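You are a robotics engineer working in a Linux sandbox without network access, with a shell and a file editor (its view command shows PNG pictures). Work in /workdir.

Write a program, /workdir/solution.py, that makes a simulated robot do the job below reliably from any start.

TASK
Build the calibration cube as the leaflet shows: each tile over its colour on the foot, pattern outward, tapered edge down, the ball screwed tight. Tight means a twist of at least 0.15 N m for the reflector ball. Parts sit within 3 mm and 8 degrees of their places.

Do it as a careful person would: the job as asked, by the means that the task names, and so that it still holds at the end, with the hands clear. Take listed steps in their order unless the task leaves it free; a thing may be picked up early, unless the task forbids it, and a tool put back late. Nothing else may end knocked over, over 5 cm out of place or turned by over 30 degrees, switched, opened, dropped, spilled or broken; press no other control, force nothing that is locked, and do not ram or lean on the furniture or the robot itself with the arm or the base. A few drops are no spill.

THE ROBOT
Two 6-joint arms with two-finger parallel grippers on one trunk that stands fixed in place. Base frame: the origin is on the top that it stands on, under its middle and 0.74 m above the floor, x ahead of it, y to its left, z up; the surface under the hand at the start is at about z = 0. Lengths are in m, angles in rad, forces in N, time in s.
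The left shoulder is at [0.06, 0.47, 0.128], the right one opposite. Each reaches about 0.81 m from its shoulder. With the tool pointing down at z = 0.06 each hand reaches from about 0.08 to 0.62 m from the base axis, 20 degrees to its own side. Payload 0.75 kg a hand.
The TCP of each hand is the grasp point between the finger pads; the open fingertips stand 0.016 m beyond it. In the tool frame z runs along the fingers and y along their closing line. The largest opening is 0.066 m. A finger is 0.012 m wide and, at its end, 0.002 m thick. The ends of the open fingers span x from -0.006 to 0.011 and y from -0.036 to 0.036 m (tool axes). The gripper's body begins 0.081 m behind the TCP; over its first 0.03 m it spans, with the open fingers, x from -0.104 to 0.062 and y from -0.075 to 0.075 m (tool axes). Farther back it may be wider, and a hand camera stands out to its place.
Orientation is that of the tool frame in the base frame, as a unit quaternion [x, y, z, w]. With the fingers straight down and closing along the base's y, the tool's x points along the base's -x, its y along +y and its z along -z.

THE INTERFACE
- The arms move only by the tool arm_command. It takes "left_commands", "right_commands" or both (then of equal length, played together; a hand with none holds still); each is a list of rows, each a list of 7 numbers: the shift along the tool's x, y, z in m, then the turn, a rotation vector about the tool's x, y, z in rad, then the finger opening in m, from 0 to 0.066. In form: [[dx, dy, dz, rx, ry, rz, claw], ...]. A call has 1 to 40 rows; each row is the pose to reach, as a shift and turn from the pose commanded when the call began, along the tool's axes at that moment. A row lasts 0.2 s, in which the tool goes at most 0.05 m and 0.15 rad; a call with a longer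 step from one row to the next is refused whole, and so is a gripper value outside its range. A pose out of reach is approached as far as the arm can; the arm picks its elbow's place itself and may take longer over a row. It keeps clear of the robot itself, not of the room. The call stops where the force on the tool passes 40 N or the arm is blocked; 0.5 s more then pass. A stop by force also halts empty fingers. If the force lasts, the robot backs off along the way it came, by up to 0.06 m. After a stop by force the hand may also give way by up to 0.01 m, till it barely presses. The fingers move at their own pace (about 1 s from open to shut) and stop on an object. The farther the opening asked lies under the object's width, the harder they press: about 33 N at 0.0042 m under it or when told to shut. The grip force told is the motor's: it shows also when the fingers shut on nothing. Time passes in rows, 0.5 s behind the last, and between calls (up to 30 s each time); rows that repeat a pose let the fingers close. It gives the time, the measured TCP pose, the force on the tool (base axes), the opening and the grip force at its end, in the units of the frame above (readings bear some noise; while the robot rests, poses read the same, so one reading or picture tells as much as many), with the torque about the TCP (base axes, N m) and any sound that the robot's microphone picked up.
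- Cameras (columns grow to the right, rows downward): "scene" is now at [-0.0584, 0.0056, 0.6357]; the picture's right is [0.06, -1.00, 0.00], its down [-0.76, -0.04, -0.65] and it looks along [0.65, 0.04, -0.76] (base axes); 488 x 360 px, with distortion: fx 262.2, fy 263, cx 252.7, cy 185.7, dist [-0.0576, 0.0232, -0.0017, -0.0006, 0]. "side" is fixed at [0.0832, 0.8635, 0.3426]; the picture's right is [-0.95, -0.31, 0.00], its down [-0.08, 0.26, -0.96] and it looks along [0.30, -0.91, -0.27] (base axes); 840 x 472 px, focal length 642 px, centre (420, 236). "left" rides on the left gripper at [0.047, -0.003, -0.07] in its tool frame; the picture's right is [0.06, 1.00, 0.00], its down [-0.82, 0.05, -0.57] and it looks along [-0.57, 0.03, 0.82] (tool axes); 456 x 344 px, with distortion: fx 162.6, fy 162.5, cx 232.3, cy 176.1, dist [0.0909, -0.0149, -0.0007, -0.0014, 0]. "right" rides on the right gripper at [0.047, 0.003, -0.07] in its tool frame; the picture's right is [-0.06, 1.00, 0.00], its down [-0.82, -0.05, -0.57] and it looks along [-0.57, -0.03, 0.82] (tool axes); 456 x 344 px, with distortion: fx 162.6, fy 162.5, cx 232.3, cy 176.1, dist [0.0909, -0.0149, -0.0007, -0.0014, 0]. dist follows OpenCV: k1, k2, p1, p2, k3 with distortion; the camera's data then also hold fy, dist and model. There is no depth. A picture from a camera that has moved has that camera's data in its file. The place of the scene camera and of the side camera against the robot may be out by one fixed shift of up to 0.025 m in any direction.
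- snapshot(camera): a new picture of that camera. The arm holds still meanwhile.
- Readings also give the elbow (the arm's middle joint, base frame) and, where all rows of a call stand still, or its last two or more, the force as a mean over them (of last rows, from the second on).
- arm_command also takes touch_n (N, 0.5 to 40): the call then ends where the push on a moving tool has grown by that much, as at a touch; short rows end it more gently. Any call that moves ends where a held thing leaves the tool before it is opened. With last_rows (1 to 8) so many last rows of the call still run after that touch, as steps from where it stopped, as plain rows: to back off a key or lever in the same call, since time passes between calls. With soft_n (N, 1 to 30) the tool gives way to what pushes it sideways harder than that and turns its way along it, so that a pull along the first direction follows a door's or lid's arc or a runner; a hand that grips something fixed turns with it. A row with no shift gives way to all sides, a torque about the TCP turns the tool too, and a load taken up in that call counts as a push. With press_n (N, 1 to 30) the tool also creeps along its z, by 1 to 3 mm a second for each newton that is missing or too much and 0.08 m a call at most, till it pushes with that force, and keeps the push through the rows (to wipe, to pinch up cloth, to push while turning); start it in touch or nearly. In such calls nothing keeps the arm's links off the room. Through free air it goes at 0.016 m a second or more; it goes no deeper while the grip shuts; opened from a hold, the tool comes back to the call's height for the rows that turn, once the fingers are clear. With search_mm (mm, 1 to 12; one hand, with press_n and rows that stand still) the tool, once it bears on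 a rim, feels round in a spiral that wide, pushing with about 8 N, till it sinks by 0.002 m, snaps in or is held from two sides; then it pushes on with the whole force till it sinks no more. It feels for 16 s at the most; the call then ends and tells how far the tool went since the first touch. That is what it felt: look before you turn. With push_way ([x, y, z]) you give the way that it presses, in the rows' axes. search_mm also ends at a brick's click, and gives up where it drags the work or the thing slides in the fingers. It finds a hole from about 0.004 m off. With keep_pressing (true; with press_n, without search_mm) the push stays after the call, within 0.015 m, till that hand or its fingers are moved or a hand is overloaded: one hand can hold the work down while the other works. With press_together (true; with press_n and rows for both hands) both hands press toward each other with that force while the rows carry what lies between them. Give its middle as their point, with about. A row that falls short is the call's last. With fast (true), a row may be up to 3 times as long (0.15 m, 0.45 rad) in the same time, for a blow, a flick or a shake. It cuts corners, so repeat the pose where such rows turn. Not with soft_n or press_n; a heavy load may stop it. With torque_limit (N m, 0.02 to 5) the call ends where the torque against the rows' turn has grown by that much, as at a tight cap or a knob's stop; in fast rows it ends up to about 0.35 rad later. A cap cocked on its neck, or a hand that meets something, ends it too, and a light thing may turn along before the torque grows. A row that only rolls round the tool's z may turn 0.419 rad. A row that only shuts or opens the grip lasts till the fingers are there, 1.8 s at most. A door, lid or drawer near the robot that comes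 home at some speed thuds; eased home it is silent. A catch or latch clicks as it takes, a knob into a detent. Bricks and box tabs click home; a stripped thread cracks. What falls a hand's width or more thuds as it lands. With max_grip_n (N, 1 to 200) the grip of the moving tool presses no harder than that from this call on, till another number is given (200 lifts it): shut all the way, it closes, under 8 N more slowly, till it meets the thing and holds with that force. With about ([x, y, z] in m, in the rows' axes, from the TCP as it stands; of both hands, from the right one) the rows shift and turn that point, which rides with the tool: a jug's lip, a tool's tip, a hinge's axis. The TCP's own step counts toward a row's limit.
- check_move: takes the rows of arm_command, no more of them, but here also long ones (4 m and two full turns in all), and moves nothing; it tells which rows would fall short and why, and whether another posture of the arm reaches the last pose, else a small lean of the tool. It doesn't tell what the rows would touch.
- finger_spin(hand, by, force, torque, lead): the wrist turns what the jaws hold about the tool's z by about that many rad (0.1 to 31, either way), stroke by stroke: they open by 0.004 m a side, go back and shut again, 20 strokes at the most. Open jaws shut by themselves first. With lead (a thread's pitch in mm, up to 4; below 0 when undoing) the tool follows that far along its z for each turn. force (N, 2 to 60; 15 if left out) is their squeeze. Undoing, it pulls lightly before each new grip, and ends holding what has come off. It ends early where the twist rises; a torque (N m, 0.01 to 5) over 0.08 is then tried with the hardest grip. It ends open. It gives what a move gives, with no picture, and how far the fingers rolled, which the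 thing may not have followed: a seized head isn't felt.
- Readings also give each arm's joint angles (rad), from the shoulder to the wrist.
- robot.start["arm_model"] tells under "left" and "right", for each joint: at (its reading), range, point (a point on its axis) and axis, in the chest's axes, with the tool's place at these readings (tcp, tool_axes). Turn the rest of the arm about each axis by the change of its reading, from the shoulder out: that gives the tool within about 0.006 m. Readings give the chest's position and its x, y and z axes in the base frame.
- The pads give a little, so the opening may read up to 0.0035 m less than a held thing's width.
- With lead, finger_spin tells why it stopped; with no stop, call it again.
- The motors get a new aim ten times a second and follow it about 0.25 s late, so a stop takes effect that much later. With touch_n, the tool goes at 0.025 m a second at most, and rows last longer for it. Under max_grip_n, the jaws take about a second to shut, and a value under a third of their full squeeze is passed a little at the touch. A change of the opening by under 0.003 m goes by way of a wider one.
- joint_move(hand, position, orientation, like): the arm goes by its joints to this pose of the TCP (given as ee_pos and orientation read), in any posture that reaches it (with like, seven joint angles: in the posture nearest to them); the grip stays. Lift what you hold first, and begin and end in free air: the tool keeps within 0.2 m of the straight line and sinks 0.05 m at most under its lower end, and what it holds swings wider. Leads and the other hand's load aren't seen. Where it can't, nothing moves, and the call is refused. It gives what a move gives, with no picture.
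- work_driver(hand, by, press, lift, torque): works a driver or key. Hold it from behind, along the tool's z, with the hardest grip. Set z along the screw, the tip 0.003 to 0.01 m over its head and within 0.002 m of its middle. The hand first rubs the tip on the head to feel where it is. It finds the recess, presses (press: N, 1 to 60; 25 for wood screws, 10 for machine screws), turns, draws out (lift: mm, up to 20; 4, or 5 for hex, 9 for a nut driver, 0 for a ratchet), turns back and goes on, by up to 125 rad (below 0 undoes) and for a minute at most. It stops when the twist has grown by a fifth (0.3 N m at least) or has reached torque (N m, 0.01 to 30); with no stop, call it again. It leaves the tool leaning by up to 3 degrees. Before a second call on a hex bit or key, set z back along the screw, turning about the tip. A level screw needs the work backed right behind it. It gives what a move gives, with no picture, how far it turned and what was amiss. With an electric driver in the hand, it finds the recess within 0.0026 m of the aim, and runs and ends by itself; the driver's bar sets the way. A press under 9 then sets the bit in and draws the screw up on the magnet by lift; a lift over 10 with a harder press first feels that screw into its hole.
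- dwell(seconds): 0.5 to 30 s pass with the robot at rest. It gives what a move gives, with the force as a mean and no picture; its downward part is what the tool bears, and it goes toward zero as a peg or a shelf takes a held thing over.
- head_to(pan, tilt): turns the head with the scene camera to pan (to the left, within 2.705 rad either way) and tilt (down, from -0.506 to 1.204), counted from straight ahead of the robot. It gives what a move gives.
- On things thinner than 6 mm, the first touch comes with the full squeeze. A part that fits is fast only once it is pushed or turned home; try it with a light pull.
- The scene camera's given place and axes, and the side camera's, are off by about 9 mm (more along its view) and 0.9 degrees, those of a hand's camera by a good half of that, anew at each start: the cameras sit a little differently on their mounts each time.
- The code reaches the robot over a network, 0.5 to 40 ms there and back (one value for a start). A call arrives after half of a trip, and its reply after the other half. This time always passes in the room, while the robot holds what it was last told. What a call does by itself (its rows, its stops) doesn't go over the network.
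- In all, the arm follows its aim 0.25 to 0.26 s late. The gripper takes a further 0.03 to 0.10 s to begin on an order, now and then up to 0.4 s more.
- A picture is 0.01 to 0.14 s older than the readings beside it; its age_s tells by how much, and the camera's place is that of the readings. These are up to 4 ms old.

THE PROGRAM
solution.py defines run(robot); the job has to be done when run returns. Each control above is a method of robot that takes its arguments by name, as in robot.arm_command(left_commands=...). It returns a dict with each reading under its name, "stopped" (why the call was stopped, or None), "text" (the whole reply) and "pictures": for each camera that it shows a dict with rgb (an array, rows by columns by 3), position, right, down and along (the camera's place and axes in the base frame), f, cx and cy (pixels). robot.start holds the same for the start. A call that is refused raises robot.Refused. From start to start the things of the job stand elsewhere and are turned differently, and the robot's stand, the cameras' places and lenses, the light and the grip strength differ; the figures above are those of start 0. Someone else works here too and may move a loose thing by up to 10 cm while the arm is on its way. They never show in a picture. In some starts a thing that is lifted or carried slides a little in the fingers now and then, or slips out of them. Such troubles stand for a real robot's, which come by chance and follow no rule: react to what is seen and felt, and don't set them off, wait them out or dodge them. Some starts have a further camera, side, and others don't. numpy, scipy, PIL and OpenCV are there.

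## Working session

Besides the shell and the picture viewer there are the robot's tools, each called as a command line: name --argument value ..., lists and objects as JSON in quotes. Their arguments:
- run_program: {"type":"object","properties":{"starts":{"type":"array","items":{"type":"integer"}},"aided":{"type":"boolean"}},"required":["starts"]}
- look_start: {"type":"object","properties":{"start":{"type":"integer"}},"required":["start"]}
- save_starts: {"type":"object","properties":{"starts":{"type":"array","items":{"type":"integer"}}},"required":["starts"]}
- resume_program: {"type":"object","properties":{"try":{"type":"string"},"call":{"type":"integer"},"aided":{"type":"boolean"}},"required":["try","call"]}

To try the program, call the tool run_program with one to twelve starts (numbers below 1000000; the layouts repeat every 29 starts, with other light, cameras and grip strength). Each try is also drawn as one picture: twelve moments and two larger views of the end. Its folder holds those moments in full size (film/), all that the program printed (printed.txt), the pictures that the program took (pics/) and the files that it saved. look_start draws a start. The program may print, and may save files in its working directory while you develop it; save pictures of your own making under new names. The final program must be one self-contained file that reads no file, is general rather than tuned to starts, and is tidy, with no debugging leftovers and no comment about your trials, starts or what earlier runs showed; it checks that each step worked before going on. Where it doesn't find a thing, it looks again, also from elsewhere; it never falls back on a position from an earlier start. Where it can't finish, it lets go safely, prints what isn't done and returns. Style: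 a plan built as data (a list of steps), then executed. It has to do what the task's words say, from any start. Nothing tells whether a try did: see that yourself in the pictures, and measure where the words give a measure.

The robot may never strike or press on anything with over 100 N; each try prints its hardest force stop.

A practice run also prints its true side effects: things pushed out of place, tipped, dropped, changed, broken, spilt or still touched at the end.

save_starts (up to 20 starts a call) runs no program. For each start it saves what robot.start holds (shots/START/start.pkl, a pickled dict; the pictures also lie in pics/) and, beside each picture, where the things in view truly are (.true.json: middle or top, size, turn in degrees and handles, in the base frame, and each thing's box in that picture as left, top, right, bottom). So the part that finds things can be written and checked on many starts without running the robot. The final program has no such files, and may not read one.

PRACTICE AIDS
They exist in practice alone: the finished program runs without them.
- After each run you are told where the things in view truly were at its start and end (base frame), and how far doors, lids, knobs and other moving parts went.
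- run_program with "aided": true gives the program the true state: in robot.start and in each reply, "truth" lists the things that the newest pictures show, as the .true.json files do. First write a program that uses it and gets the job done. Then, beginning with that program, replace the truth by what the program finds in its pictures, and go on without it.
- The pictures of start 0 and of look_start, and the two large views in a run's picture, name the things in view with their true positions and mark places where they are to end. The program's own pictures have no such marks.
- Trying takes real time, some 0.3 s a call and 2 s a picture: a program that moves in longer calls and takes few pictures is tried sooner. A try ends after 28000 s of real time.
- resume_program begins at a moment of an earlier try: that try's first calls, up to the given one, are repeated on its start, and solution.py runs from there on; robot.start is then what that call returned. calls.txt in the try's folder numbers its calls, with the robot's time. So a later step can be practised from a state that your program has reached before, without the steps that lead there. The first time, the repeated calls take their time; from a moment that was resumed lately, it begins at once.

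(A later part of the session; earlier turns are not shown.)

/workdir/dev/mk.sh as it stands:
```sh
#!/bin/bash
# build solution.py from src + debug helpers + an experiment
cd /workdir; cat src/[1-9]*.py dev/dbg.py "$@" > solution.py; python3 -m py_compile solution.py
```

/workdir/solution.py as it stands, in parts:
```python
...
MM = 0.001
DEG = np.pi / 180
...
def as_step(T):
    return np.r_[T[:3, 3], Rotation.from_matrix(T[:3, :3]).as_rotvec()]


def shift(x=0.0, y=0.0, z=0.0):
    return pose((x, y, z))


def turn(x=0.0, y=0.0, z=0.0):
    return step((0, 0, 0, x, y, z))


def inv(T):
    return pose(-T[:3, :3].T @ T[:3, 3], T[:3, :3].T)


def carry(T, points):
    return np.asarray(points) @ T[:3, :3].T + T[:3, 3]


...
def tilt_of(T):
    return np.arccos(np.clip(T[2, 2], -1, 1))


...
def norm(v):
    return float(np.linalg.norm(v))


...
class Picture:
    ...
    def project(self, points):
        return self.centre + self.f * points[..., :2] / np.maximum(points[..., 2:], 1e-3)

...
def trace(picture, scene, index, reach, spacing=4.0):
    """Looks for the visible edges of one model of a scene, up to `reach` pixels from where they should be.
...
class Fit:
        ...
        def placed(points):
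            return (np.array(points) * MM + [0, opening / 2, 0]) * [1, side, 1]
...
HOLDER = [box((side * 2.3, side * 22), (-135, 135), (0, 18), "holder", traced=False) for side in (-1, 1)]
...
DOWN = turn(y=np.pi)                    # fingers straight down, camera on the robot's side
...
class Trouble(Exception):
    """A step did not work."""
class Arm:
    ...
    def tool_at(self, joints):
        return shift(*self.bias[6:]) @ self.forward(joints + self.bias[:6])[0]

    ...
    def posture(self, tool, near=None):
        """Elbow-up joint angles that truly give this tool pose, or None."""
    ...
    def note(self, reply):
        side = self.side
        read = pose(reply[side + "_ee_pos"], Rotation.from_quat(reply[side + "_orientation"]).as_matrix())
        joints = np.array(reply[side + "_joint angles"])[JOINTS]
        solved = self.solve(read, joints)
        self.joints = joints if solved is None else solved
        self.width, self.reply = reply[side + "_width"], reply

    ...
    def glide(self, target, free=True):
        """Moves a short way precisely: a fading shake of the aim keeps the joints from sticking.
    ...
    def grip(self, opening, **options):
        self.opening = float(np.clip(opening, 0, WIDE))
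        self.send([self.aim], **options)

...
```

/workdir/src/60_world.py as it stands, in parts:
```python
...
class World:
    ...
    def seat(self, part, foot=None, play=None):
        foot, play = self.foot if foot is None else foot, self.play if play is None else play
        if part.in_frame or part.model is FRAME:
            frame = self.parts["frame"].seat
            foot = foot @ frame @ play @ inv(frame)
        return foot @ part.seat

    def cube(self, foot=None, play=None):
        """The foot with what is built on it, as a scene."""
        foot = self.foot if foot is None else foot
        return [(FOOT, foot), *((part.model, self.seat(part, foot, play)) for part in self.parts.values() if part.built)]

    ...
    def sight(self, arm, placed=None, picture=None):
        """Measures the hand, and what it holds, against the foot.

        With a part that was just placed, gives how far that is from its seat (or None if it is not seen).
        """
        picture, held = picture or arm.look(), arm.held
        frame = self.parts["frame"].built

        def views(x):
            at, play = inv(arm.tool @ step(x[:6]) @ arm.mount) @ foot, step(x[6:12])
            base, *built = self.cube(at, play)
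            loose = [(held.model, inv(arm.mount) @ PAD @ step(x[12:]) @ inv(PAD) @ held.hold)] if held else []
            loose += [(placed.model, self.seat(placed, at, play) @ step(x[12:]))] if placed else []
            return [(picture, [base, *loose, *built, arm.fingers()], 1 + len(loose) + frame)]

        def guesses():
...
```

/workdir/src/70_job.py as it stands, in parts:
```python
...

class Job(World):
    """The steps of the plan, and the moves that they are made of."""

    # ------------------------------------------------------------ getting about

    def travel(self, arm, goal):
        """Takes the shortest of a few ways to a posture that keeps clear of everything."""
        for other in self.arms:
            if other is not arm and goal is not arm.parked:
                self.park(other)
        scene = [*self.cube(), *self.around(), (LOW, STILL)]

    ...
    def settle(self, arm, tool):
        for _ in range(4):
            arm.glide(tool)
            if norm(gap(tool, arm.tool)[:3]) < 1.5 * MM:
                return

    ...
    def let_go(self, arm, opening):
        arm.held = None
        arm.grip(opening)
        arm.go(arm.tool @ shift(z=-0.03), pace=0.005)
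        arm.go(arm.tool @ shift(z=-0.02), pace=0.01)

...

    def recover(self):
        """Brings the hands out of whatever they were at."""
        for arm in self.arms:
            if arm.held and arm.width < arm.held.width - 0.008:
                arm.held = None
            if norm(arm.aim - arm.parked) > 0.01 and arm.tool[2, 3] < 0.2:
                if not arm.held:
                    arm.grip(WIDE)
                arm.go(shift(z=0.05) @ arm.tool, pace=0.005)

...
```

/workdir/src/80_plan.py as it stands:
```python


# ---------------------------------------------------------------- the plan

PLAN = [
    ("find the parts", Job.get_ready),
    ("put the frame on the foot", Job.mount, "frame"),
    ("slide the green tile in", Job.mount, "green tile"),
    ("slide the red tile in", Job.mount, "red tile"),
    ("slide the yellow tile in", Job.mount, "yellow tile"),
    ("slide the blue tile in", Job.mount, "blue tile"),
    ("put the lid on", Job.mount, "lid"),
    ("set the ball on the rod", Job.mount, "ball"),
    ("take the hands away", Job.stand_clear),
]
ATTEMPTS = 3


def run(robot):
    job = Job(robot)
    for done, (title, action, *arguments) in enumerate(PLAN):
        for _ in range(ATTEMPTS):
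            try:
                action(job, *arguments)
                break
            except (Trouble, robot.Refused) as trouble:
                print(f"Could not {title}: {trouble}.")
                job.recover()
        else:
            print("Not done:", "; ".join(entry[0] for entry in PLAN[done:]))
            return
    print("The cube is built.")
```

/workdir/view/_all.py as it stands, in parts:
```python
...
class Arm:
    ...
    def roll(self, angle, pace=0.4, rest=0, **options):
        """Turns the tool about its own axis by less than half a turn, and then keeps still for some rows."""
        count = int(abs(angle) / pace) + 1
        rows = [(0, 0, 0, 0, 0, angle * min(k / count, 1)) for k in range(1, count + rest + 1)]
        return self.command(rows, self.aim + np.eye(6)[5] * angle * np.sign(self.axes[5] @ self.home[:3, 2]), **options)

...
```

```bash
cd /workdir && df -h /workdir | tail -1 && du -sh runs && python3 - <<'EOF'
s=open('/workdir/src/70_job.py').read()
s=s.replace('''    def recover(self):''','''    # ------------------------------------------------------------ screwing

    def screwing_pose(self, arm, ball):
        """The tool round the ball's nut, with the wrist wound back for a stroke."""
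        tool = self.seat(ball) @ NUT_GRASP
        joints = arm.posture(tool, arm.aim if norm(arm.tool[:3, 3] - tool[:3, 3]) < 0.02 else None)
        if joints is None:
            return None
        return self.seat(ball) @ turn(z=STROKE / 2 - joints[5]) @ NUT_GRASP

    def follow_ball(self, arm, ball):
        off = self.sight(arm, ball)
        if off is None or norm(off[:2]) > 2.5 * MM:
            raise Trouble("the ball is not seen on the rod")
        ball.seat = ball.seat @ shift(z=off[2])

    def tighten(self):
        ball = self.parts["ball"]
        options = []
        for arm in self.arms:
            tool = self.screwing_pose(arm, ball)
            if tool is not None:
                sweep = (tool @ turn(z=angle) for angle in np.linspace(0, STROKE, 5))
                options.append((max(self.cost(arm, T, shift(z=0.05) @ T, NUT_OPENING, self.cube()) for T in sweep), arm, tool))
        cost, arm, tool = min(options, key=lambda option: option[0], default=(np.inf, None, None))
        if cost == np.inf:
            raise Trouble("no hand reaches the ball from above")
        arm.opening = NUT_OPENING
        self.travel(arm, arm.posture(shift(z=0.05) @ tool))
        self.follow_ball(arm, ball)
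        arm.glide(shift(z=0.04) @ self.screwing_pose(arm, ball))
        for _ in range(25):
            self.follow_ball(arm, ball)
            self.settle(arm, self.screwing_pose(arm, ball))
            arm.grip(0, max_grip_n=200)
            if abs(arm.width - ball.width) > 0.003:
                raise Trouble("the fingers did not shut on the ball's nut")
            arm.go(shift(z=-0.005) @ arm.tool_at(arm.aim))
            start = arm.aim[5]
            tight = arm.roll(STROKE, torque_limit=0.2) and self.wind_up(arm)
            if tight:
                self.let_go(arm, NUT_OPENING)
                self.follow_ball(arm, ball)
                return
            arm.grip(NUT_OPENING)
            arm.roll(arm.aim[5] - start)
        raise Trouble("the ball does not get tight")

    def wind_up(self, arm):
        """Bears down, so that the foot stays put, and turns on bit by bit till the twist is enough."""
        arm.go(shift(z=-0.01) @ arm.tool)
        for _ in range(30):
            arm.roll(0.04, rest=3)
            if arm.reply[arm.side + "_torque"][2] > TIGHT:
                return True
        return False

    # ------------------------------------------------------------ ending

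    def recover(self):''').replace('''* MM


class Job''','''* MM
NUT_GRASP = shift(z=0.0065) @ DOWN @ shift(-0.001, 0, -0.014)      # the nut almost on the wrist's axis
NUT_OPENING = 0.036
STROKE = 3.0
TIGHT = 0.27                            # N m: the task's 0.15 and a margin for the wrist's friction


class Job''')
open('/workdir/src/70_job.py','w').write(s)
s=open('/workdir/src/80_plan.py').read()
s=s.replace('''    ("take the''','''    ("screw the ball tight", Job.tighten),
    ("take the''')
open('/workdir/src/80_plan.py','w').write(s)
s=open('/workdir/src/60_world.py').read()
s=s.replace('''            base, *built = self.cube(at, play)
''','''            base, *built = self.cube(at, play)
            built = [thing for thing in built if not placed or thing[0] is not placed.model]
''').replace('''frame = self.parts["frame"].built
''','''frame = self.parts["frame"].built and placed is not self.parts["frame"]
''')
open('/workdir/src/60_world.py','w').write(s)
EOF
cp dev/dbg.py dev/dbg_old.py; cat > dev/dbg.py <<'EOF'

import pickle as _pk, time as _time, traceback as _tb
np.set_printoptions(precision=1, suppress=True, linewidth=250)
_S=dict(n=0,calls=0,name='',truth={},clock=0,job=None); _LOG=open('log.txt','w',buffering=1)
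def log(*a): print(f"[{_S['calls']:4d} {_S['clock']:5.0f}]",*a,file=_LOG)
def mmdeg(v): return np.r_[v[:3]*1000,np.degrees(v[3:6])]
def pp(T): return None if T is None else mmdeg(as_step(T))
class _Robot:
    def __init__(s,r): s._r=r; s.start=r.start; s.Refused=r.Refused; s.seen(r.start)
    def seen(s,r):
        for t in r.get('truth') or []:
            old=_S['truth'].get(t['name']); _S['truth'][t['name']]=t
            if old is None or norm(np.array(old['centre'])-t['centre'])>.0025 or abs(old['tilt']-t['tilt'])>3: log('      TRUTH',t['name'],t['centre'],'yaw',t['yaw'],'tilt',t['tilt'])
            else: _S['truth'][t['name']]=old
    def __getattr__(s,name):
        def call(**k):
            r=getattr(s._r,name)(**k); _S['calls']+=1; _S['clock']=r.get('clock',_S['clock']); s.seen(r)
            heard=[l for l in r['text'].split('\n') if 'heard' in l or 'sound' in l]
            if r.get('stopped') or heard: log('   !!',name,r.get('stopped'),heard)
            if name=='snapshot':
                p=dict(r['pictures'][k['camera']]); _S['n']+=1; _S['name']=f"s{_S['n']:03d}"
                cv2.imwrite(_S['name']+'.jpg',np.asarray(p.pop('rgb'))[...,::-1],[cv2.IMWRITE_JPEG_QUALITY,97,cv2.IMWRITE_JPEG_SAMPLING_FACTOR,cv2.IMWRITE_JPEG_SAMPLING_FACTOR_444])
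                _pk.dump(dict(pic=p,truth=r.get('truth'),state=_state(_S['job']),camera=k['camera'],calls=_S['calls']),open(_S['name']+'.pkl','wb'))
            return r
        return call
def _state(J):
    A=lambda a:{k:(v.name if k=='held' and v else v) for k,v in vars(a).items() if k not in('robot','reply')}
    names={id(m):n for n,m in dict(TRUNK=TRUNK,ARM_BASE=ARM_BASE,LEAFLET=LEAFLET,HOLDER=HOLDER).items()}
    return dict(arms=[A(a) for a in J.arms],parts={n:dict(pose=p.pose,hold=p.hold,built=p.built,seat=p.seat) for n,p in J.parts.items()},foot=J.foot,play=J.play,eye=J.eye,fixtures=[(names[id(m)],T) for m,T in J.fixtures])
def _restore(J,st):
    J.foot,J.play,J.eye=st['foot'],st['play'],st['eye']; J.fixtures=[(globals()[n],T) for n,T in st['fixtures']]
    for n,d in st['parts'].items(): vars(J.parts[n]).update(d)
    for a,d in zip(J.arms,st['arms']): vars(a).update(d); a.held=J.parts.get(d['held'])
def overlay(pic,scene,count):
    im=(255*(pic.rgb[...,::-1]/255)**0.7).astype(np.uint8)
    for k in range(count):
        P,n,at,ok=trace(pic,scene,k,3)
        uv=pic.project(carry(scene[k][1],P)); m=np.abs((uv*n).sum(1)-at)
        for p,o,e in zip(uv,ok,m):
            cv2.circle(im,tuple(int(round(c*16)) for c in p),14,(0,255,0) if o and e<1.3 else (0,0,255) if not o else (255,0,255),-1,cv2.LINE_AA,4)
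    cv2.imwrite('o'+_S['name'][1:]+'.jpg',im,[1,80])
_fit=fit
def fit(views,prior,*a,**k):
    r=_fit(views,prior,*a,**k); overlay(*views(r.x)[-1])
    log('     fit',_S['name'],*[f'{a}/{b}' for a,b in zip(r.agreeing,r.expected)],*[mmdeg(r.x[i:i+6]) for i in range(0,len(r.x)-5,6)])
    return r
def _hook(cls,name,after=None,before=None):
    f=getattr(cls,name)
    def g(s,*a,**k):
        if before: log(name,*before(s,*a,**k))
        try: r=f(s,*a,**k)
        except Trouble as e: log('  TROUBLE in',name,e); raise
        if after: log(' ',name,*after(r,s,*a,**k))
        return r
    setattr(cls,name,g); return f,g
def _F(a): r=a.reply; return ['F',r[a.side+'_wrist_force'],'Mz',r[a.side+'_torque'][2],'w',round(a.width*1000,1)]
_hook(Job,'bring',lambda r,s,arm,spin,h,nudge=(0,0),free=True:[round(h*1000,1),'' if free else 'guided','seen',mmdeg(r),*_F(arm)])
_hook(Job,'choose',lambda r,s,p,*a:[p.name,round(r[0],1),r[1] and r[1].side,pp(r[2]) if r[1] else '','lean',r[1] and round(tilt_of(r[2]@inv(DOWN))/DEG)])
_hook(Job,'find',lambda r,s,p,*a,**k:[p.name,pp(p.pose)])
_hook(Job,'find_foot',lambda r,s,*a:[r,pp(s.foot)])
_hook(Job,'calibrate',lambda r,s,a:[a.side,'bias',a.bias[:6]/DEG,a.bias[6:]*1000,'foot',pp(s.foot)])
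_hook(Job,'settle',lambda r,s,a,T:[mmdeg(as_step(inv(T)@a.tool))])
_hook(Job,'pick',lambda r,s,a,p,g:[p.name,*_F(a)])
_hook(Job,'check',lambda r,s,a,p:[p.name,'OK'])
_hook(Job,'follow_ball',lambda r,s,a,p:[round(p.seat[2,3]*1000,1),'foot',pp(s.foot)])
_hook(Job,'travel',lambda r,s,a,q:[a.side,np.round(q/DEG)])
_hook(Job,'recover',None,lambda s:[])
_hook(Arm,'roll',lambda r,a,ang,*x,**k:[round(ang,2),'J6',round(a.joints[5],3),'lag',round((a.aim[5]-a.joints[5])*1000),'z',round(a.tool[2,3]*1000,1),*_F(a)])
def _step(k,title,action):
    def go(J,*a):
        log('=====',k,title); _pk.dump(dict(state=_state(J),calls=_S['calls']),open(f'step{k}_{_S["calls"]}.pkl','wb')); return action(J,*a)
    return go
PLAN[:]=[(t,_step(k,t,f),*a) for k,(t,f,*a) in enumerate(PLAN)]
_init=Job.__init__
RESUME=None
def _new(s,robot):
    _init(s,robot); _S['job']=s
    if RESUME: 
        _restore(s,RESUME)
        for a in s.arms: a.note(robot.start)
Job.__init__=_new
_run=run
def run(robot):
    try: _run(_Robot(robot))
    except Exception: log(_tb.format_exc()); raise
    log('END cpu',_time.process_time())
EOF
dev/mk.sh; wc -l solution.py
```

```text
/dev/vda        252G  2.4G   79G   3% /
798M	runs
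1327 solution.py
```

run_program --starts '[2,6,4]' --aided true

```text
start 2: the program ran to its end; ended at 255 s after 98 calls; force stops 0; side effects: mc tile red is still touched; picture: runs/019_start2/film.png
truly, at the start (base frame, m): cube frame middle [0.203, 0.13, 0.028], turned -122.0 degrees; red marker tile middle [0.211, -0.316, 0.031], turned -71.0 degrees; green marker tile middle [0.168, -0.191, 0.031], turned -71.0 degrees; blue marker tile middle [0.232, -0.379, 0.031], turned -71.0 degrees; yellow marker tile middle [0.19, -0.254, 0.031], turned -71.0 degrees; cube lid middle [0.308, 0.211, 0.009], turned -124.0 degrees; reflector ball middle [0.063, 0.215, 0.019], turned -106.0 degrees; calibration cube leaflet middle [0.489, -0.147, 0.133], turned -90.0 degrees; target foot middle [0.238, -0.022, 0.069], turned -90.0 degrees; tile holder middle [0.2, -0.285, 0.009], turned -71.0 degrees
truly, at the end (base frame, m): cube frame middle [0.238, -0.022, 0.088], turned -90.0 degrees; red marker tile middle [0.214, -0.022, 0.218], turned -87.0 degrees; green marker tile middle [0.238, -0.047, 0.091], turned 0.0 degrees; blue marker tile middle [0.23, -0.379, 0.031], turned -71.0 degrees; yellow marker tile middle [0.187, -0.255, 0.031], turned -71.0 degrees; cube lid middle [0.308, 0.211, 0.009], turned -124.0 degrees; reflector ball middle [0.063, 0.215, 0.019], turned -106.0 degrees; target foot middle [0.238, -0.022, 0.069], turned -90.0 degrees; calibration cube leaflet middle [0.489, -0.147, 0.133], turned -90.0 degrees; tile holder middle [0.198, -0.286, 0.009], turned -71.0 degrees
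Could not slide the red tile in: the foot is not to be seen.
Could not slide the red tile in: the foot is not to be seen.
Could not slide the red tile in: the foot is not to be seen.
Not done: slide the red tile in; slide the yellow tile in; slide the blue tile in; put the lid on; set the ball on the rod; screw the ball tight; take the hands away

start 6: the program ran to its end; ended at 230 s after 89 calls; force stops 0; side effects: none; picture: runs/019_start6/film.png
truly, at the start (base frame, m): cube frame middle [0.324, 0.305, 0.028], turned -47.0 degrees; red marker tile middle [0.235, -0.228, 0.031], turned -62.0 degrees; green marker tile middle [0.173, -0.112, 0.031], turned -62.0 degrees; blue marker tile middle [0.266, -0.287, 0.031], turned -62.0 degrees; yellow marker tile middle [0.204, -0.17, 0.031], turned -62.0 degrees; cube lid middle [0.362, -0.098, 0.009], turned 160.0 degrees; reflector ball middle [0.223, 0.256, 0.019], turned 61.0 degrees; target foot middle [0.288, 0.078, 0.069], turned -90.0 degrees; tile holder middle [0.22, -0.199, 0.009], turned -62.0 degrees; calibration cube leaflet middle [0.552, 0.076, 0.133], turned -89.0 degrees
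truly, at the end (base frame, m): cube frame middle [0.293, 0.087, 0.092], turned -87.0 degrees; red marker tile middle [0.234, -0.229, 0.031], turned -61.0 degrees; green marker tile middle [0.177, 0.042, 0.002], turned 146.0 degrees; blue marker tile middle [0.266, -0.287, 0.031], turned -61.0 degrees; yellow marker tile middle [0.203, -0.171, 0.031], turned -62.0 degrees; cube lid middle [0.362, -0.098, 0.009], turned 160.0 degrees; reflector ball middle [0.223, 0.256, 0.019], turned 61.0 degrees; tile holder middle [0.219, -0.2, 0.009], turned -61.0 degrees
Could not slide the green tile in: the green tile is not seen in its seat.
Could not slide the green tile in: no hand can take the green tile from where it lies.
Could not slide the green tile in: no hand can take the green tile from where it lies.
Not done: slide the green tile in; slide the red tile in; slide the yellow tile in; slide the blue tile in; put the lid on; set the ball on the rod; screw the ball tight; take the hands away

start 4: the program ran to its end; ended at 467 s after 205 calls; force stops 0; side effects: none; picture: runs/019_start4/film.png
truly, at the start (base frame, m): cube frame middle [0.302, 0.106, 0.028], turned -167.0 degrees; red marker tile middle [0.295, -0.336, 0.031], turned -95.0 degrees; green marker tile middle [0.307, -0.205, 0.031], turned -95.0 degrees; blue marker tile middle [0.289, -0.402, 0.031], turned -95.0 degrees; yellow marker tile middle [0.301, -0.271, 0.031], turned -95.0 degrees; cube lid middle [0.173, 0.195, 0.009], turned -41.0 degrees; reflector ball middle [0.365, 0.226, 0.019], turned 111.0 degrees; target foot middle [0.338, -0.072, 0.069], turned -90.0 degrees; calibration cube leaflet middle [0.593, 0.02, 0.133], turned -91.0 degrees; tile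 holder middle [0.298, -0.303, 0.009], turned -95.0 degrees
truly, at the end (base frame, m): cube frame middle [0.338, -0.072, 0.088], turned 179.0 degrees; red marker tile middle [0.313, -0.071, 0.091], turned -91.0 degrees; green marker tile middle [0.338, -0.097, 0.091], turned -1.0 degrees; blue marker tile middle [0.284, -0.402, 0.031], turned -94.0 degrees; yellow marker tile middle [0.339, -0.046, 0.091], turned 179.0 degrees; cube lid middle [0.173, 0.195, 0.009], turned -41.0 degrees; reflector ball middle [0.365, 0.226, 0.019], turned 111.0 degrees; tile holder middle [0.292, -0.303, 0.009], turned -95.0 degrees; target foot middle [0.338, -0.072, 0.069], turned -90.0 degrees
Could not put the frame on the foot: the frame does not go in.
Could not slide the yellow tile in: the yellow tile is not seen in its seat.
Could not slide the yellow tile in: no hand can take the yellow tile from where it lies.
Could not slide the yellow tile in: no hand can take the yellow tile from where it lies.
Not done: slide the yellow tile in; slide the blue tile in; put the lid on; set the ball on the rod; screw the ball tight; take the hands away
```

```bash
cd /workdir; cut -c1-220 runs/019_start2/log.txt
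```

```text
[   0     0]       TRUTH cube frame [0.203, 0.13, 0.028] yaw -122.0 tilt 0
[   0     0]       TRUTH red marker tile [0.211, -0.316, 0.031] yaw -71.0 tilt 0
[   0     0]       TRUTH green marker tile [0.168, -0.191, 0.031] yaw -71.0 tilt 0
[   0     0]       TRUTH blue marker tile [0.232, -0.379, 0.031] yaw -71.0 tilt 0
[   0     0]       TRUTH yellow marker tile [0.19, -0.254, 0.031] yaw -71.0 tilt 0
[   0     0]       TRUTH cube lid [0.308, 0.211, 0.009] yaw -124.0 tilt 0
[   0     0]       TRUTH reflector ball [0.063, 0.215, 0.019] yaw -106.0 tilt 0
[   0     0]       TRUTH calibration cube leaflet [0.489, -0.147, 0.133] yaw -90.0 tilt 0
[   0     0]       TRUTH target foot [0.238, -0.022, 0.069] yaw -90.0 tilt 0
[   0     0]       TRUTH tile holder [0.2, -0.285, 0.009] yaw -71.0 tilt 0
[   0     0] ===== 0 find the parts
[   4    10]      fit s001 72/72 [-11.5  -1.3  20.1  -0.3  -0.5   0.2]
[   4    10]   find_foot True [251.1 -18.6   0.    0.    0.    0. ]
[   4    10]      fit s001 61/68 [-3.8  4.   0.  -0.  -0.   3.8]
[   5    19]   travel right [ 80.  20.  66. -15.  91.  79.]
[   6    19]      fit s002 105/110 [ 3.8  1.2 -6.  -0.  -0.2 -0.4]
[   6    19]      fit s002 300/300 [ 5.   7.6 -1.5  1.5 -1.6 -1.3] [0. 0. 0. 0. 0. 0.] [0. 0. 0. 0. 0. 0.]
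[   7    27]   travel right [  68.   25.   58.    2.   96. -111.]
[   8    27]      fit s003 105/110 103/110 [ 4.   1.2 -6.   0.  -0.3 -0.4]
[   8    27]      fit s003 297/297 [-0.1 -0.9 -0.  -0.5  0.2 -0. ] [0. 0. 0. 0. 0. 0.] [0. 0. 0. 0. 0. 0.]
[   9    32]   travel right [ 68.  24.  59.   2.  95. -21.]
[  10    32]      fit s004 105/110 103/110 110/110 [ 4.   1.2 -6.   0.  -0.4 -0.4]
[  10    32]      fit s004 299/299 [ 1.3 -0.6  0.2 -0.2 -0.4 -0.1] [0. 0. 0. 0. 0. 0.] [0. 0. 0. 0. 0. 0.]
[  10    32]   calibrate right bias [ 0.6  0.1  0.1 -1.9  1.2 -0.7] [ 0.   0.  -0.8] foot [233.4 -25.    0.    0.    0.    0. ]
[  11    37]   travel right [ 10. -16. 105.   0.  92.  10.]
[  12    42]   travel left [ 60.  21.  65.  13.  87. -60.]
[  13    42]      fit s005 118/130 [ 1.2 -1.4  4.3 -0.   0.1 -0.3]
[  13    42]      fit s005 267/267 [-12.    2.    5.6   0.3   2.7  -0. ] [0. 0. 0. 0. 0. 0.] [0. 0. 0. 0. 0. 0.]
[  14    49]   travel left [ 95.  28.  60. -28.  93.  93.]
[  15    49]      fit s006 118/130 123/130 [ 1.3 -1.4  4.3 -0.1  0.1 -0.3]
[  15    49]      fit s006 235/235 [ 0.1  4.3 -0.7  0.7 -0.1  0.2] [0. 0. 0. 0. 0. 0.] [0. 0. 0. 0. 0. 0.]
[  16    54]   travel left [73. 10. 80. -1. 74. 13.]
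[  17    54]      fit s007 118/130 123/130 122/130 [ 1.3 -1.5  4.3 -0.1  0.1 -0.3]
[  17    54]      fit s007 278/278 [ 0.8 -0.1  0.4 -0.1 -0.  -0.2] [0. 0. 0. 0. 0. 0.] [0. 0. 0. 0. 0. 0.]
[  17    54]   calibrate left bias [ 0.6 -0.2  0.7 -2.3  0.8  0.8] [-0.2 -4.6  2.1] foot [233.4 -25.    0.    0.    0.    0. ]
[  18    60]   travel left [-10. -16. 105.   0.  92. -10.]
[  20    61]      fit s008 73/73 [-11.4  -1.3  19.9  -0.3  -0.5   0.2]
[  20    61]   find_foot True [251.1 -18.6   0.    0.    0.    0. ]
[  20    61]      fit s008 73/73 [  0.2  -5.4 -17.3  -0.6  -0.    0.2]
[  20    61]      fit s008 63/70 [ 0.4 -4.8  0.5 -0.1 -0.   3.5]
[  20    61]   find frame [197.9 125.5   0.    0.    0.   60. ]
[  20    61]   find blue tile [ 226.7 -379.     6.    -0.    -0.  -158. ]
[  20    61]   find yellow tile [ 188.1 -263.5    6.    -0.    -0.  -166. ]
[  20    61]   find red tile [ 206.1 -317.5    6.    -0.    -0.  -166. ]
[  20    61]   find green tile [ 162.4 -191.9    6.    -0.    -0.  -158. ]
[  20    61]   find lid [302.5 207.2   0.    0.    0.   58. ]
[  20    61]   find ball [ 56.9 211.1   0.    0.    0.    6. ]
[  20    61] ===== 1 put the frame on the foot
[  20    61]   choose frame 0.2 left [  22.5   -0.    41.4 -179.3    0.    15.7] lean 10
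[  21    86]   travel left [ 58.  -1. 114.  12.  60. -67.]
[  22    86]      fit s009 206/208 [ 0.7  2.   1.1 -0.3 -0.3 -2.2]
[  24    90]      fit s010 250/250 [-0.1  0.3 -0.3 -0.  -0.1 -0.1]
[  26    95]      fit s011 311/314 [-0.   0.5  0.1 -0.   0.1  0.1]
[  27    99]   settle [ 0.6 -0.8  0.7  0.1  0.2 -0.1]
[  29   104]       TRUTH cube frame [0.201, 0.132, 0.049] yaw -122.0 tilt 1
[  30   106]       TRUTH cube frame [0.2, 0.134, 0.078] yaw -122.0 tilt 1
[  30   106]   pick frame F [-0.3, -1.6, -3.1] Mz 0.04 w 58.3
[  31   108]       TRUTH cube frame [0.239, -0.018, 0.19] yaw -90.0 tilt 0
[  31   108]   travel left [ 68.  22.  65.   6.  82. -23.]
[  32   108]      fit s012 269/270 262/286 [ 1.1 -0.4 -0.   0.3  0.   0.1] [0. 0. 0. 0. 0. 0.] [-0.2  0.1  0.3  0.1  0.  -0. ]
[  33   113]       TRUTH cube frame [0.24, -0.025, 0.181] yaw -90.0 tilt 0
[  34   113]      fit s013 302/302 272/288 [-0.7  1.2  0.3  0.1 -0.  -0.1] [0. 0. 0. 0. 0. 0.] [-0.   0.   0.1  0.   0.   0. ]
[  34   113]   bring 90.0  seen [ 2.  -1.9 92.9 -0.3 -0.3  0. ] F [-0.6, 0.2, -0.1] Mz -0.01 w 58.3
[  35   118]       TRUTH cube frame [0.237, -0.022, 0.135] yaw -90.0 tilt 1
[  36   118]      fit s014 271/271 264/277 [-1.3  0.4  0.2  0.1  0.2  0. ] [0. 0. 0. 0. 0. 0.] [ 0.1 -0.  -0.1 -0.  -0.1  0. ]
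[  36   118]   bring 50.0  seen [-1.3  1.1 46.6  0.5  0.3  0.1] F [-0.7, 3.2, -1.7] Mz 0.01 w 58.3
[  37   122]       TRUTH cube frame [0.239, -0.023, 0.104] yaw -90.0 tilt 0
[  38   122]      fit s015 312/320 245/256 [-0.4  0.  -0.   0.1  0.2 -0. ] [0. 0. 0. 0. 0. 0.] [-0.1  0.   0.1  0.1  0.   0.1]
[  38   122]   bring 14.0  seen [ 0.9 -0.9 15.5 -0.2  0.  -0.1] F [0.5, -0.3, 0.4] Mz -0.01 w 58.3
[  39   126]       TRUTH cube frame [0.238, -0.022, 0.101] yaw -90.0 tilt 0
[  40   126]      fit s016 298/305 245/257 [-0.1 -0.1  0.1  0.1  0.3  0.1] [0. 0. 0. 0. 0. 0.] [ 0.  -0.  -0.   0.  -0.1 -0. ]
[  40   126]   bring 14.0  seen [-0.3  1.  13.   0.2 -0.   0.2] F [-0.4, -0.6, 0.9] Mz -0.02 w 58.3
[  42   130]      fit s017 306/311 247/256 [-0.7  0.4  0.1  0.   0.2 -0. ] [0. 0. 0. 0. 0. 0.] [-0.  0.  0.  0.  0.  0.]
[  42   130]   bring 14.0  seen [ 0.1  0.4 12.5  0.1  0.   0.2] F [-1.9, 3.0, -0.9] Mz 0.02 w 58.3
[  43   135]       TRUTH cube frame [0.238, -0.022, 0.094] yaw -90.0 tilt 0
[  44   135]      fit s018 309/317 244/253 [-0.5  0.  -0.1  0.1  0.2  0. ] [0. 0. 0. 0. 0. 0.] [-0.  0. -0.  0.  0. -0.]
[  44   135]   bring 4.0 guided seen [-0.1 -0.1  5.5  0.1 -0.  -0.1] F [-1.6, 3.0, -0.4] Mz -0.04 w 58.3
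[  45   139]       TRUTH cube frame [0.238, -0.022, 0.088] yaw -90.0 tilt 0
[  46   139]      fit s019 314/323 250/255 [-0.2  0.3 -0.   0.1  0.2 -0.1] [0. 0. 0. 0. 0. 0.] [ 0.  -0.  -0.  -0.1  0.  -0. ]
[  46   139]   bring -3.0 guided seen [ 0.2 -0.2  0.2 -0.1 -0.2 -0.2] F [-1.6, 3.1, 3.0] Mz 0.0 w 58.3
[  50   143]      fit s020 262/262 210/216 [-0.5 -0.2  0.5 -0.   0.  -0.1] [ 0.  -0.  -0.   0.1  0.   0.1] [ 0.2 -0.3 -0.   0.2  0.   0. ]
[  50   143]   check frame OK
[  50   143] ===== 2 slide the green tile in
[  50   143]   choose green tile 1.3 right [  -4.    0.   44. -180.    0.    0.] lean 0
[  51   148]   travel left [-10. -16. 105.   0.  92. -10.]
[  52   151]   travel right [ 69.  -7. 119.   2.  67.  48.]
[  53   151]      fit s021 49/52 [ 1.5 -3.  -0.3 -0.1 -0.5 -3.3]
[  55   155]      fit s022 84/90 [ 0.8 -0.2 -0.3 -0.  -0.4  0.1]
[  57   159]      fit s023 151/155 [-1.1  0.3  0.8  0.   0.5 -0. ]
[  58   163]   settle [ 0.3 -0.1  1.3  0.2  0.1 -0. ]
[  60   168]       TRUTH green marker tile [0.167, -0.195, 0.051] yaw -71.0 tilt 1
[  61   170]       TRUTH green marker tile [0.166, -0.198, 0.082] yaw -71.0 tilt 2
[  61   170]   pick green tile F [-0.3, 0.3, -3.2] Mz 0.01 w 42.3
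[  62   174]       TRUTH green marker tile [0.236, -0.047, 0.176] yaw 0.0 tilt 0
[  62   174]   travel right [ 67.  20.  69.   2.  90. -22.]
[  63   174]      fit s024 186/186 174/174 71/71 [ 0.2 -0.2  0.1 -0.1  0.3  0.1] [ 0.2 -0.2  0.   0.2 -0.1  0.3] [-0.4  0.   0.2 -0.3  0.2 -0.2]
[  64   178]       TRUTH green marker tile [0.24, -0.044, 0.164] yaw 0.0 tilt 0
[  65   178]      fit s025 201/201 176/176 80/80 [-1.2 -0.8  0.1  0.1  0.1 -0.2] [ 0.3 -0.2 -0.1  0.2 -0.1  0.2] [ 0.  -0.  -0.1  0.  -0.1  0. ]
[  65   178]   bring 75.0  seen [ 1.5  2.8 73.7  0.1 -0.1  0.3] F [1.0, 2.1, 0.4] Mz 0.03 w 42.3
[  66   182]       TRUTH green marker tile [0.238, -0.046, 0.144] yaw 0.0 tilt 0
[  67   182]      fit s026 192/192 160/160 103/103 [-0.5  0.1  0.   0.1  0.2  0. ] [ 0.2 -0.2  0.1 -0.1 -0.2  0.2] [ 0.   0.  -0.   0.1  0.2 -0. ]
[  67   182]   bring 55.0  seen [-0.2  0.5 52.4 -0.1  0.   0.3] F [2.1, 4.9, 0.8] Mz -0.01 w 42.3
[  68   187]       TRUTH green marker tile [0.238, -0.048, 0.137] yaw 0.0 tilt 0
[  69   187]      fit s027 194/194 160/160 111/111 [-0.6  0.4 -0.  -0.   0.3  0.1] [ 0.1 -0.2 -0.  -0.1 -0.1  0.1] [ 0.   0.   0.  -0.1  0.2 -0.1]
[  69   187]   bring 45.0 guided seen [-0.6 -1.3 46.3 -0.6  0.2  0.3] F [1.0, 0.0, -0.8] Mz 0.02 w 42.3
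[  70   191]       TRUTH green marker tile [0.238, -0.048, 0.128] yaw 0.0 tilt 0
[  71   191]      fit s028 204/204 157/157 123/123 [-0.2 -0.1  0.1  0.1  0.  -0.1] [ 0.2 -0.1  0.1 -0.1 -0.1 -0.1] [ 0.1  0.  -0.1  0.   0.2  0. ]
[  71   191]   bring 36.3 guided seen [-0.3 -0.8 36.8 -0.4  0.1  0.3] F [0.9, 1.9, -0.7] Mz 0.0 w 42.3
[  72   195]       TRUTH green marker tile [0.238, -0.047, 0.121] yaw 0.0 tilt 1
[  73   195]      fit s029 210/210 147/147 135/135 [-0.2  0.2 -0.1  0.1  0.2  0.1] [ 0.2 -0.1  0.  -0.2 -0.1 -0.2] [-0.  -0.   0.1  0.   0.1  0.1]
[  73   195]   bring 27.3 guided seen [-0.2 -0.2 30.1  0.  -0.2  0.1] F [0.1, 0.6, 0.4] Mz 0.0 w 42.3
[  74   196]       TRUTH green marker tile [0.238, -0.047, 0.091] yaw 0.0 tilt 0
[  77   200]      fit s030 209/209 34/34 126/127 [ 0.1 -0.1  0.7 -0.1 -0.3 -0.1] [ 0.3 -0.2  0.1  0.1 -0.  -0.1] [ 0.1  0.  -0.2 -0.  -0.4  0. ]
[  77   200]   check green tile OK
[  77   200] ===== 3 slide the red tile in
[  77   200]   choose red tile 18.6 right [ -8.2   0.   45.9   0.  130.   -0. ] lean 50
[  78   206]   travel right [  29.   19.  104.   15.  104. -166.]
[  79   206]      fit s031 38/40 [-0.5 -1.  -0.7 -0.1  0.2  1.6]
[  81   210]      fit s032 44/45 [ 0.9  0.4 -0.3 -0.1  0.  -0. ]
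[  83   214]      fit s033 63/65 [ 0.5  0.  -0.7  0.1  0.1  0. ]
[  86   226]   settle [-1.4  0.3 -0.3 -0.   0.2 -0. ]
[  88   231]       TRUTH red marker tile [0.208, -0.318, 0.054] yaw -71.0 tilt 0
[  88   231]       TRUTH yellow marker tile [0.187, -0.255, 0.031] yaw -71.0 tilt 0
[  89   233]       TRUTH red marker tile [0.206, -0.32, 0.087] yaw -70.0 tilt 1
[  89   233]   pick red tile F [-0.4, 0.5, -3.1] Mz -0.03 w 42.3
[  90   236]       TRUTH red marker tile [0.213, -0.022, 0.174] yaw -86.0 tilt 0
[  90   236]   travel right [  54.   40.   48.   47.  115. -112.]
[  91   236]      fit s034 0/0 114/135 103/104 [-0.7 -0.1 -0.2  0.1  0.1 -0.1] [ 0.  -0.  -0.2 -0.1  0.1  0.2] [ 0.3  0.2 -1.3 -1.3 -1.5 -0.9]
[  91   236]      fit s034 0/0 127/140 103/104 [-1.1 -0.   0.1  0.2  0.4 -0.1] [ 0.  -0.  -0.  -0.   0.   0.2] [ 0.9  0.1 -2.2 -3.  -3.7 -2.2]
[  91   236]      fit s034 23/207 98/119 11/41 [  6.3  15.9 -25.8   2.1  -1.3  -0.7] [ 0.  -0.  -0.4 -0.   0.   0.2] [-0.4  0.2 -0.1 -0.5  0.3 -0.3]
[  91   236]      fit s034 28/207 97/119 17/51 [  6.9  17.8 -26.3   2.7  -1.6   0.6] [ 0.  -0.  -0.6 -0.   0.   0.6] [-0.3  0.2 -0.2 -0.6  0.2 -0.3]
[  91   236] recover
[  92   241]       TRUTH red marker tile [0.214, -0.023, 0.224] yaw -86.0 tilt 1
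[  92   241] ===== 3 slide the red tile in
[  93   243]       TRUTH red marker tile [0.213, -0.022, 0.168] yaw -86.0 tilt 1
[  93   243]   travel right [  54.   40.   48.   47.  115. -112.]
[  94   243]      fit s035 0/0 125/136 116/119 [-0.5 -0.1 -0.   0.2  0.2 -0.2] [ 0.  -0.  -0.1 -0.1  0.1  0.3] [ 0.6  0.2 -1.9 -2.3 -3.1 -2.1]
[  94   243]      fit s035 0/0 126/140 116/119 [-0.8  0.1  0.3  0.3  0.4 -0.2] [ 0.   0.  -0.  -0.   0.   0.2] [ 0.9  0.1 -2.4 -3.1 -3.9 -2.5]
[  94   243]      fit s035 24/224 102/116 11/35 [-0.4  9.8 -7.9  1.4  1.  -2.8] [-0.   0.   0.2  0.  -0.   0.3] [-0.4  0.3 -0.3 -0.4  0.4 -0.3]
[  94   243]      fit s035 31/237 101/118 13/41 [ 2.5 14.   1.2  3.3  0.  -2. ] [ 0.1  0.   0.1 -0.  -0.  -0.4] [-0.4  0.3 -0.2 -0.5  0.3 -0.4]
[  94   243] recover
[  95   248]       TRUTH red marker tile [0.214, -0.022, 0.218] yaw -86.0 tilt 1
[  95   248] ===== 3 slide the red tile in
[  96   249]       TRUTH red marker tile [0.214, -0.021, 0.168] yaw -86.0 tilt 1
[  96   249]   travel right [  54.   40.   48.   47.  115. -112.]
[  97   249]      fit s036 0/0 124/138 120/122 [-0.5  0.  -0.1  0.2  0.2 -0.2] [ 0.   0.  -0.1 -0.1  0.1  0.2] [ 0.7  0.1 -2.  -2.5 -3.2 -1.9]
[  97   249]      fit s036 0/0 124/141 120/122 [-0.9  0.2  0.2  0.3  0.5 -0.2] [ 0.   0.  -0.  -0.   0.   0.1] [ 1.1  0.  -2.6 -3.6 -4.4 -2.5]
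[  97   249]      fit s036 23/212 96/116 15/43 [-0.8 15.7 -8.6  3.4 -1.  -2.4] [ 0.   0.  -0.1  0.  -0.   2.3] [-0.3  0.2 -0.2 -0.7 -0.1 -0.4]
[  97   249]      fit s036 26/239 97/116 11/38 [ 7.8 13.8 -2.1  3.2 -1.4 -2. ] [ 0.1  0.1  0.1 -0.   0.  -1.1] [-0.3  0.2 -0.2 -0.7 -0.1 -0.4]
[  97   249] recover
[  98   255]       TRUTH red marker tile [0.214, -0.022, 0.218] yaw -87.0 tilt 1
[  98   255] END cpu 52.430836139
```

```bash
cd /workdir && sed -n '/===== 1/,$p' runs/019_start6/log.txt | cut -c1-200 | head -100
```

```text
[  20    59] ===== 1 put the frame on the foot
[  20    59]   choose frame 0.0 left [  20.   -0.   40. -180.    0.    0.] lean 0
[  21    85]   travel left [  28.   -4.  118.    1.   64. -111.]
[  22    85]      fit s009 219/220 [-0.4 -1.1  1.8 -0.2 -0.  -0.5]
[  24    89]      fit s010 276/281 [ 0.2  0.3 -0.4  0.1 -0.  -0. ]
[  26    93]      fit s011 361/362 [ 0.3 -0.2  0.  -0.1  0.2  0. ]
[  30   109]   settle [ 0.2 -1.   0.9  0.5  0.1 -0. ]
[  32   115]       TRUTH cube frame [0.323, 0.306, 0.05] yaw -46.0 tilt 1
[  33   116]       TRUTH cube frame [0.322, 0.307, 0.081] yaw -46.0 tilt 1
[  33   116]   pick frame F [1.8, -0.4, -3.5] Mz 0.02 w 58.1
[  34   119]       TRUTH cube frame [0.287, 0.079, 0.188] yaw -89.0 tilt 1
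[  34   119]   travel left [  58.   20.   68.    1.   90. -125.]
[  35   119]      fit s012 206/206 338/351 [-0.  -0.6  0.9  0.1 -0.1 -0.1] [0. 0. 0. 0. 0. 0.] [ 0.1 -0.   0.2 -0.4  0.2 -0.4]
[  36   124]       TRUTH cube frame [0.287, 0.078, 0.177] yaw -90.0 tilt 1
[  37   124]      fit s013 208/208 330/344 [ 0.3  0.3  0.1 -0.  -0.   0.2] [0. 0. 0. 0. 0. 0.] [-0.  0. -0.  0. -0.  0.]
[  37   124]   bring 90.0  seen [ 0.4  0.2 88.9  0.5 -0.4 -0.1] F [1.0, 0.3, -0.9] Mz 0.01 w 58.1
[  38   128]       TRUTH cube frame [0.288, 0.077, 0.14] yaw -90.0 tilt 0
[  39   128]      fit s014 233/233 309/323 [-0.4  0.5 -0.   0.   0.1 -0. ] [0. 0. 0. 0. 0. 0.] [-0.1 -0.   0.1 -0.   0.   0. ]
[  39   128]   bring 50.0  seen [ 0.4 -1.2 52.3  0.  -0.3 -0.2] F [0.7, -1.2, 0.8] Mz 0.02 w 58.1
[  40   132]       TRUTH cube frame [0.288, 0.077, 0.105] yaw -90.0 tilt 1
[  41   132]      fit s015 263/267 309/309 [-0.6 -0.5 -0.2 -0.2  0.3  0. ] [0. 0. 0. 0. 0. 0.] [ 0.  -0.  -0.  -0.1 -0.1 -0. ]
[  41   132]   bring 14.0  seen [ 0.2 -0.8 16.5 -0.6 -0.2 -0.1] F [-0.7, 1.7, 1.7] Mz 0.02 w 58.1
[  42   137]       TRUTH cube frame [0.288, 0.078, 0.1] yaw -90.0 tilt 0
[  43   137]      fit s016 268/274 301/302 [-0.5  0.3 -0.1  0.1  0.3 -0. ] [0. 0. 0. 0. 0. 0.] [-0.  -0.   0.  -0.1  0.  -0.1]
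[  43   137]   bring 14.0  seen [ 0.2  0.5 11.5  0.1  0.   0.3] F [1.0, -1.5, 0.4] Mz -0.02 w 58.1
[  44   141]       TRUTH cube frame [0.288, 0.078, 0.094] yaw -90.0 tilt 0
[  45   141]      fit s017 274/280 295/295 [-0.8 -0.1  0.   0.   0.3 -0. ] [0. 0. 0. 0. 0. 0.] [-0.   0.1  0.   0.1 -0.6  0.1]
[  45   141]   bring 4.0 guided seen [-0.1 -0.2  6.3 -0.2  0.4  0. ] F [-1.5, 1.6, 0.5] Mz -0.05 w 58.1
[  46   145]       TRUTH cube frame [0.288, 0.078, 0.088] yaw -90.0 tilt 0
[  47   145]      fit s018 282/289 284/288 [ 0.  -0.2 -0.  -0.1  0.  -0.1] [0. 0. 0. 0. 0. 0.] [-0.  -0.   0.   0.1 -0.2 -0. ]
[  47   145]   bring -3.0 guided seen [ 0.4 -0.3  0.1  0.   0.1 -0. ] F [-0.9, 2.3, 4.0] Mz -0.01 w 58.1
[  51   149]      fit s019 264/269 230/235 [ 0.  -0.1  0.2 -0.   0.  -0. ] [ 0.1 -0.   0.  -0.2 -0.   0.2] [ 0.4 -0.2  0.4 -0.7 -0.1  0.1]
[  51   149]   check frame OK
[  51   149] ===== 2 slide the green tile in
[  51   149]   choose green tile 3.9 right [   3.5   -0.    46.6 -173.9    0.    46.6] lean 30
[  52   156]       TRUTH cube frame [0.293, 0.087, 0.092] yaw -87.0 tilt 20
[  52   156]   travel left [-10. -16. 105.   0.  92. -10.]
[  53   159]   travel right [ 91.  -5. 124. -34.  54.  85.]
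[  54   159]      fit s020 122/125 [ 4.5 -1.1 -1.2 -0.1  0.3  0. ]
[  56   164]      fit s021 152/156 [-0.2 -0.   0.7  0.1  0.1  0.2]
[  58   168]      fit s022 206/211 [-0.3  0.2 -0.2  0.  -0.  -0.1]
[  59   172]   settle [-1.1 -0.8  0.2 -0.1 -0.3  0.3]
[  61   177]       TRUTH green marker tile [0.173, -0.115, 0.051] yaw -62.0 tilt 1
[  62   178]       TRUTH green marker tile [0.173, -0.116, 0.08] yaw -62.0 tilt 2
[  62   178]   pick green tile F [0.5, -0.2, -3.6] Mz 0.08 w 42.5
[  63   183]       TRUTH green marker tile [0.286, 0.053, 0.181] yaw 0.0 tilt 0
[  63   183]   travel right [ 60.  25.  65.  16.  66. -31.]
[  64   183]      fit s023 85/94 312/319 36/133 [-1.   2.   0.5  0.2  0.2 -0.3] [ 0.1 -0.3 -1.6 -0.   0.4 -0.4] [-0.2  0.  -0.8  0.3 -1.2  0.5]
[  65   187]       TRUTH green marker tile [0.288, 0.054, 0.164] yaw 0.0 tilt 1
[  66   187]      fit s024 105/112 314/321 33/118 [ 0.4  0.4 -0.2  0.1 -0.   0.1] [ 0.4 -0.4 -1.6  0.1  0.7  0.5] [ 0.   0.  -0.1  0.2  0.   0.1]
[  66   187]   bring 75.0  seen [-0.9  0.9 75.2 -0.  -0.2 -1.1] F [0.7, 1.0, 1.5] Mz 0.04 w 42.5
[  67   191]       TRUTH green marker tile [0.288, 0.053, 0.145] yaw 1.0 tilt 1
[  68   191]      fit s025 140/143 295/320 21/89 [ 0.6  0.6 -0.4  0.1 -0.   0. ] [ 0.1 -0.   0.   0.4  0.9  1.5] [-0.1 -0.   0.2 -0.   0.  -0.1]
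[  68   191]   bring 55.0  seen [-1.8 -0.4 54.5 -0.1 -0.3 -0.9] F [0.3, -0.2, -0.2] Mz -0.01 w 42.5
[  70   196]      fit s026 135/137 294/323 18/88 [-0.4  0.2  0.1  0.1 -0.1  0. ] [ 0.2 -0.1  0.   0.4  0.7  1.9] [ 0.  -0.  -0.   0.1 -0.   0.1]
[  70   196]   bring 55.0  seen [-1.2  0.2 54.5 -0.3  0.  -0.3] F [0.4, 0.7, 0.7] Mz 0.05 w 42.5
[  71   200]       TRUTH green marker tile [0.291, 0.053, 0.144] yaw 2.0 tilt 1
[  72   200]      fit s027 159/163 291/323 16/91 [ 0.2 -0.3 -0.1  0.   0.  -0.1] [ 0.2  0.  -0.   0.1  0.7  2.7] [ 0.  -0.  -0.  -0.   0.2 -0.1]
[  72   200]   bring 55.0  seen [ 0.5 -1.3 53.3 -0.1  0.2 -1. ] F [0.9, 1.0, 1.0] Mz 0.04 w 42.5
[  74   204]      fit s028 166/172 288/321 16/89 [-0.1  0.  -0.   0.   0.1  0. ] [ 0.2  0.1 -0.   0.1  0.7  2.8] [ 0.  -0.  -0.  -0.  -0.1 -0. ]
[  74   204]   bring 55.0  seen [-1.2 -1.2 53.3 -0.2  0.3  0. ] F [0.3, -0.4, 0.2] Mz 0.03 w 42.5
[  75   208]       TRUTH green marker tile [0.29, 0.054, 0.137] yaw 3.0 tilt 1
[  76   208]      fit s029 174/181 285/315 15/92 [-0.1  0.1  0.3 -0.1  0.1  0. ] [ 0.3 -0.1 -0.6  0.3  0.6  2.2] [ 0.  -0.   0.   0.1  0.1  0.1]
[  76   208]   bring 45.0 guided seen [-0.2  0.4 46.7 -0.3 -0.   0.6] F [-0.6, 0.2, 0.1] Mz -0.06 w 42.5
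[  77   213]       TRUTH green marker tile [0.29, 0.053, 0.126] yaw 3.0 tilt 1
[  78   213]      fit s030 198/205 262/283 13/99 [-0.  -0.1 -0.1 -0.1 -0.1  0.1] [ 0.3  0.2 -0.  -0.   0.6  3.2] [-0.   0.   0.  -0.  -0.1 -0. ]
[  78   213]   bring 36.7 guided seen [ 0.  -0.2 34.9  0.3  0.2 -1.1] F [0.1, -0.1, 0.8] Mz -0.08 w 42.5
[  79   217]       TRUTH green marker tile [0.29, 0.054, 0.117] yaw 4.0 tilt 1
[  80   217]      fit s031 240/247 247/265 23/110 [ 0.1 -0.5 -0.1 -0.1 -0.   0. ] [ 0.2 -0.  -0.   0.1  0.7  2.8] [ 0.  -0.  -0.1 -0.5  0.1 -0.3]
[  80   217]   bring 26.1 guided seen [-0.6  0.2 26.6 -0.3  0.3  1. ] F [-2.4, -3.3, -0.2] Mz -0.06 w 42.5
[  81   218]       TRUTH green marker tile [0.177, 0.042, 0.002] yaw 146.0 tilt 89
[  84   222]      fit s032 307/316 18/99 31/177 [-0.8  0.6  0.3  0.1  0.1  0.1] [ 0.4 -0.1 -0.   0.2  0.9 -6.5] [-0.1 -0.2  1.2  0.  -0.  -0.2]
[  84   222]      fit s032 302/305 20/100 32/146 [-1.3  1.2  0.5  0.3  0.4  0. ] [ 1.2 -0.3 -0.4  0.4  1.5 -2.4] [-1.4  0.1  0.6 -0.4  2.6 -3.5]
[  84   222]   TROUBLE in check the green tile is not seen in its seat
[  84   222] recover
[  86   226] ===== 2 slide the green tile in
[  87   229]   travel right [ 10. -16. 105.   0.  92.  10.]
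[  89   230]      fit s033 99/102 [-2.1 -3.2  1.1 -0.1  0.3  0.1]
[  89   230]   find_foot True [283.6  83.6   0.    0.    0.    0. ]
[  89   230]   find green tile [186.4  64.    2.   42.1 -82.7  42.1]
[  89   230]   choose green tile inf None  lean None
[  89   230] recover
[  89   230] ===== 2 slide the green tile in
[  89   230]   choose green tile inf None  lean None
[  89   230] recover
[  89   230] END cpu 60.676741525
```

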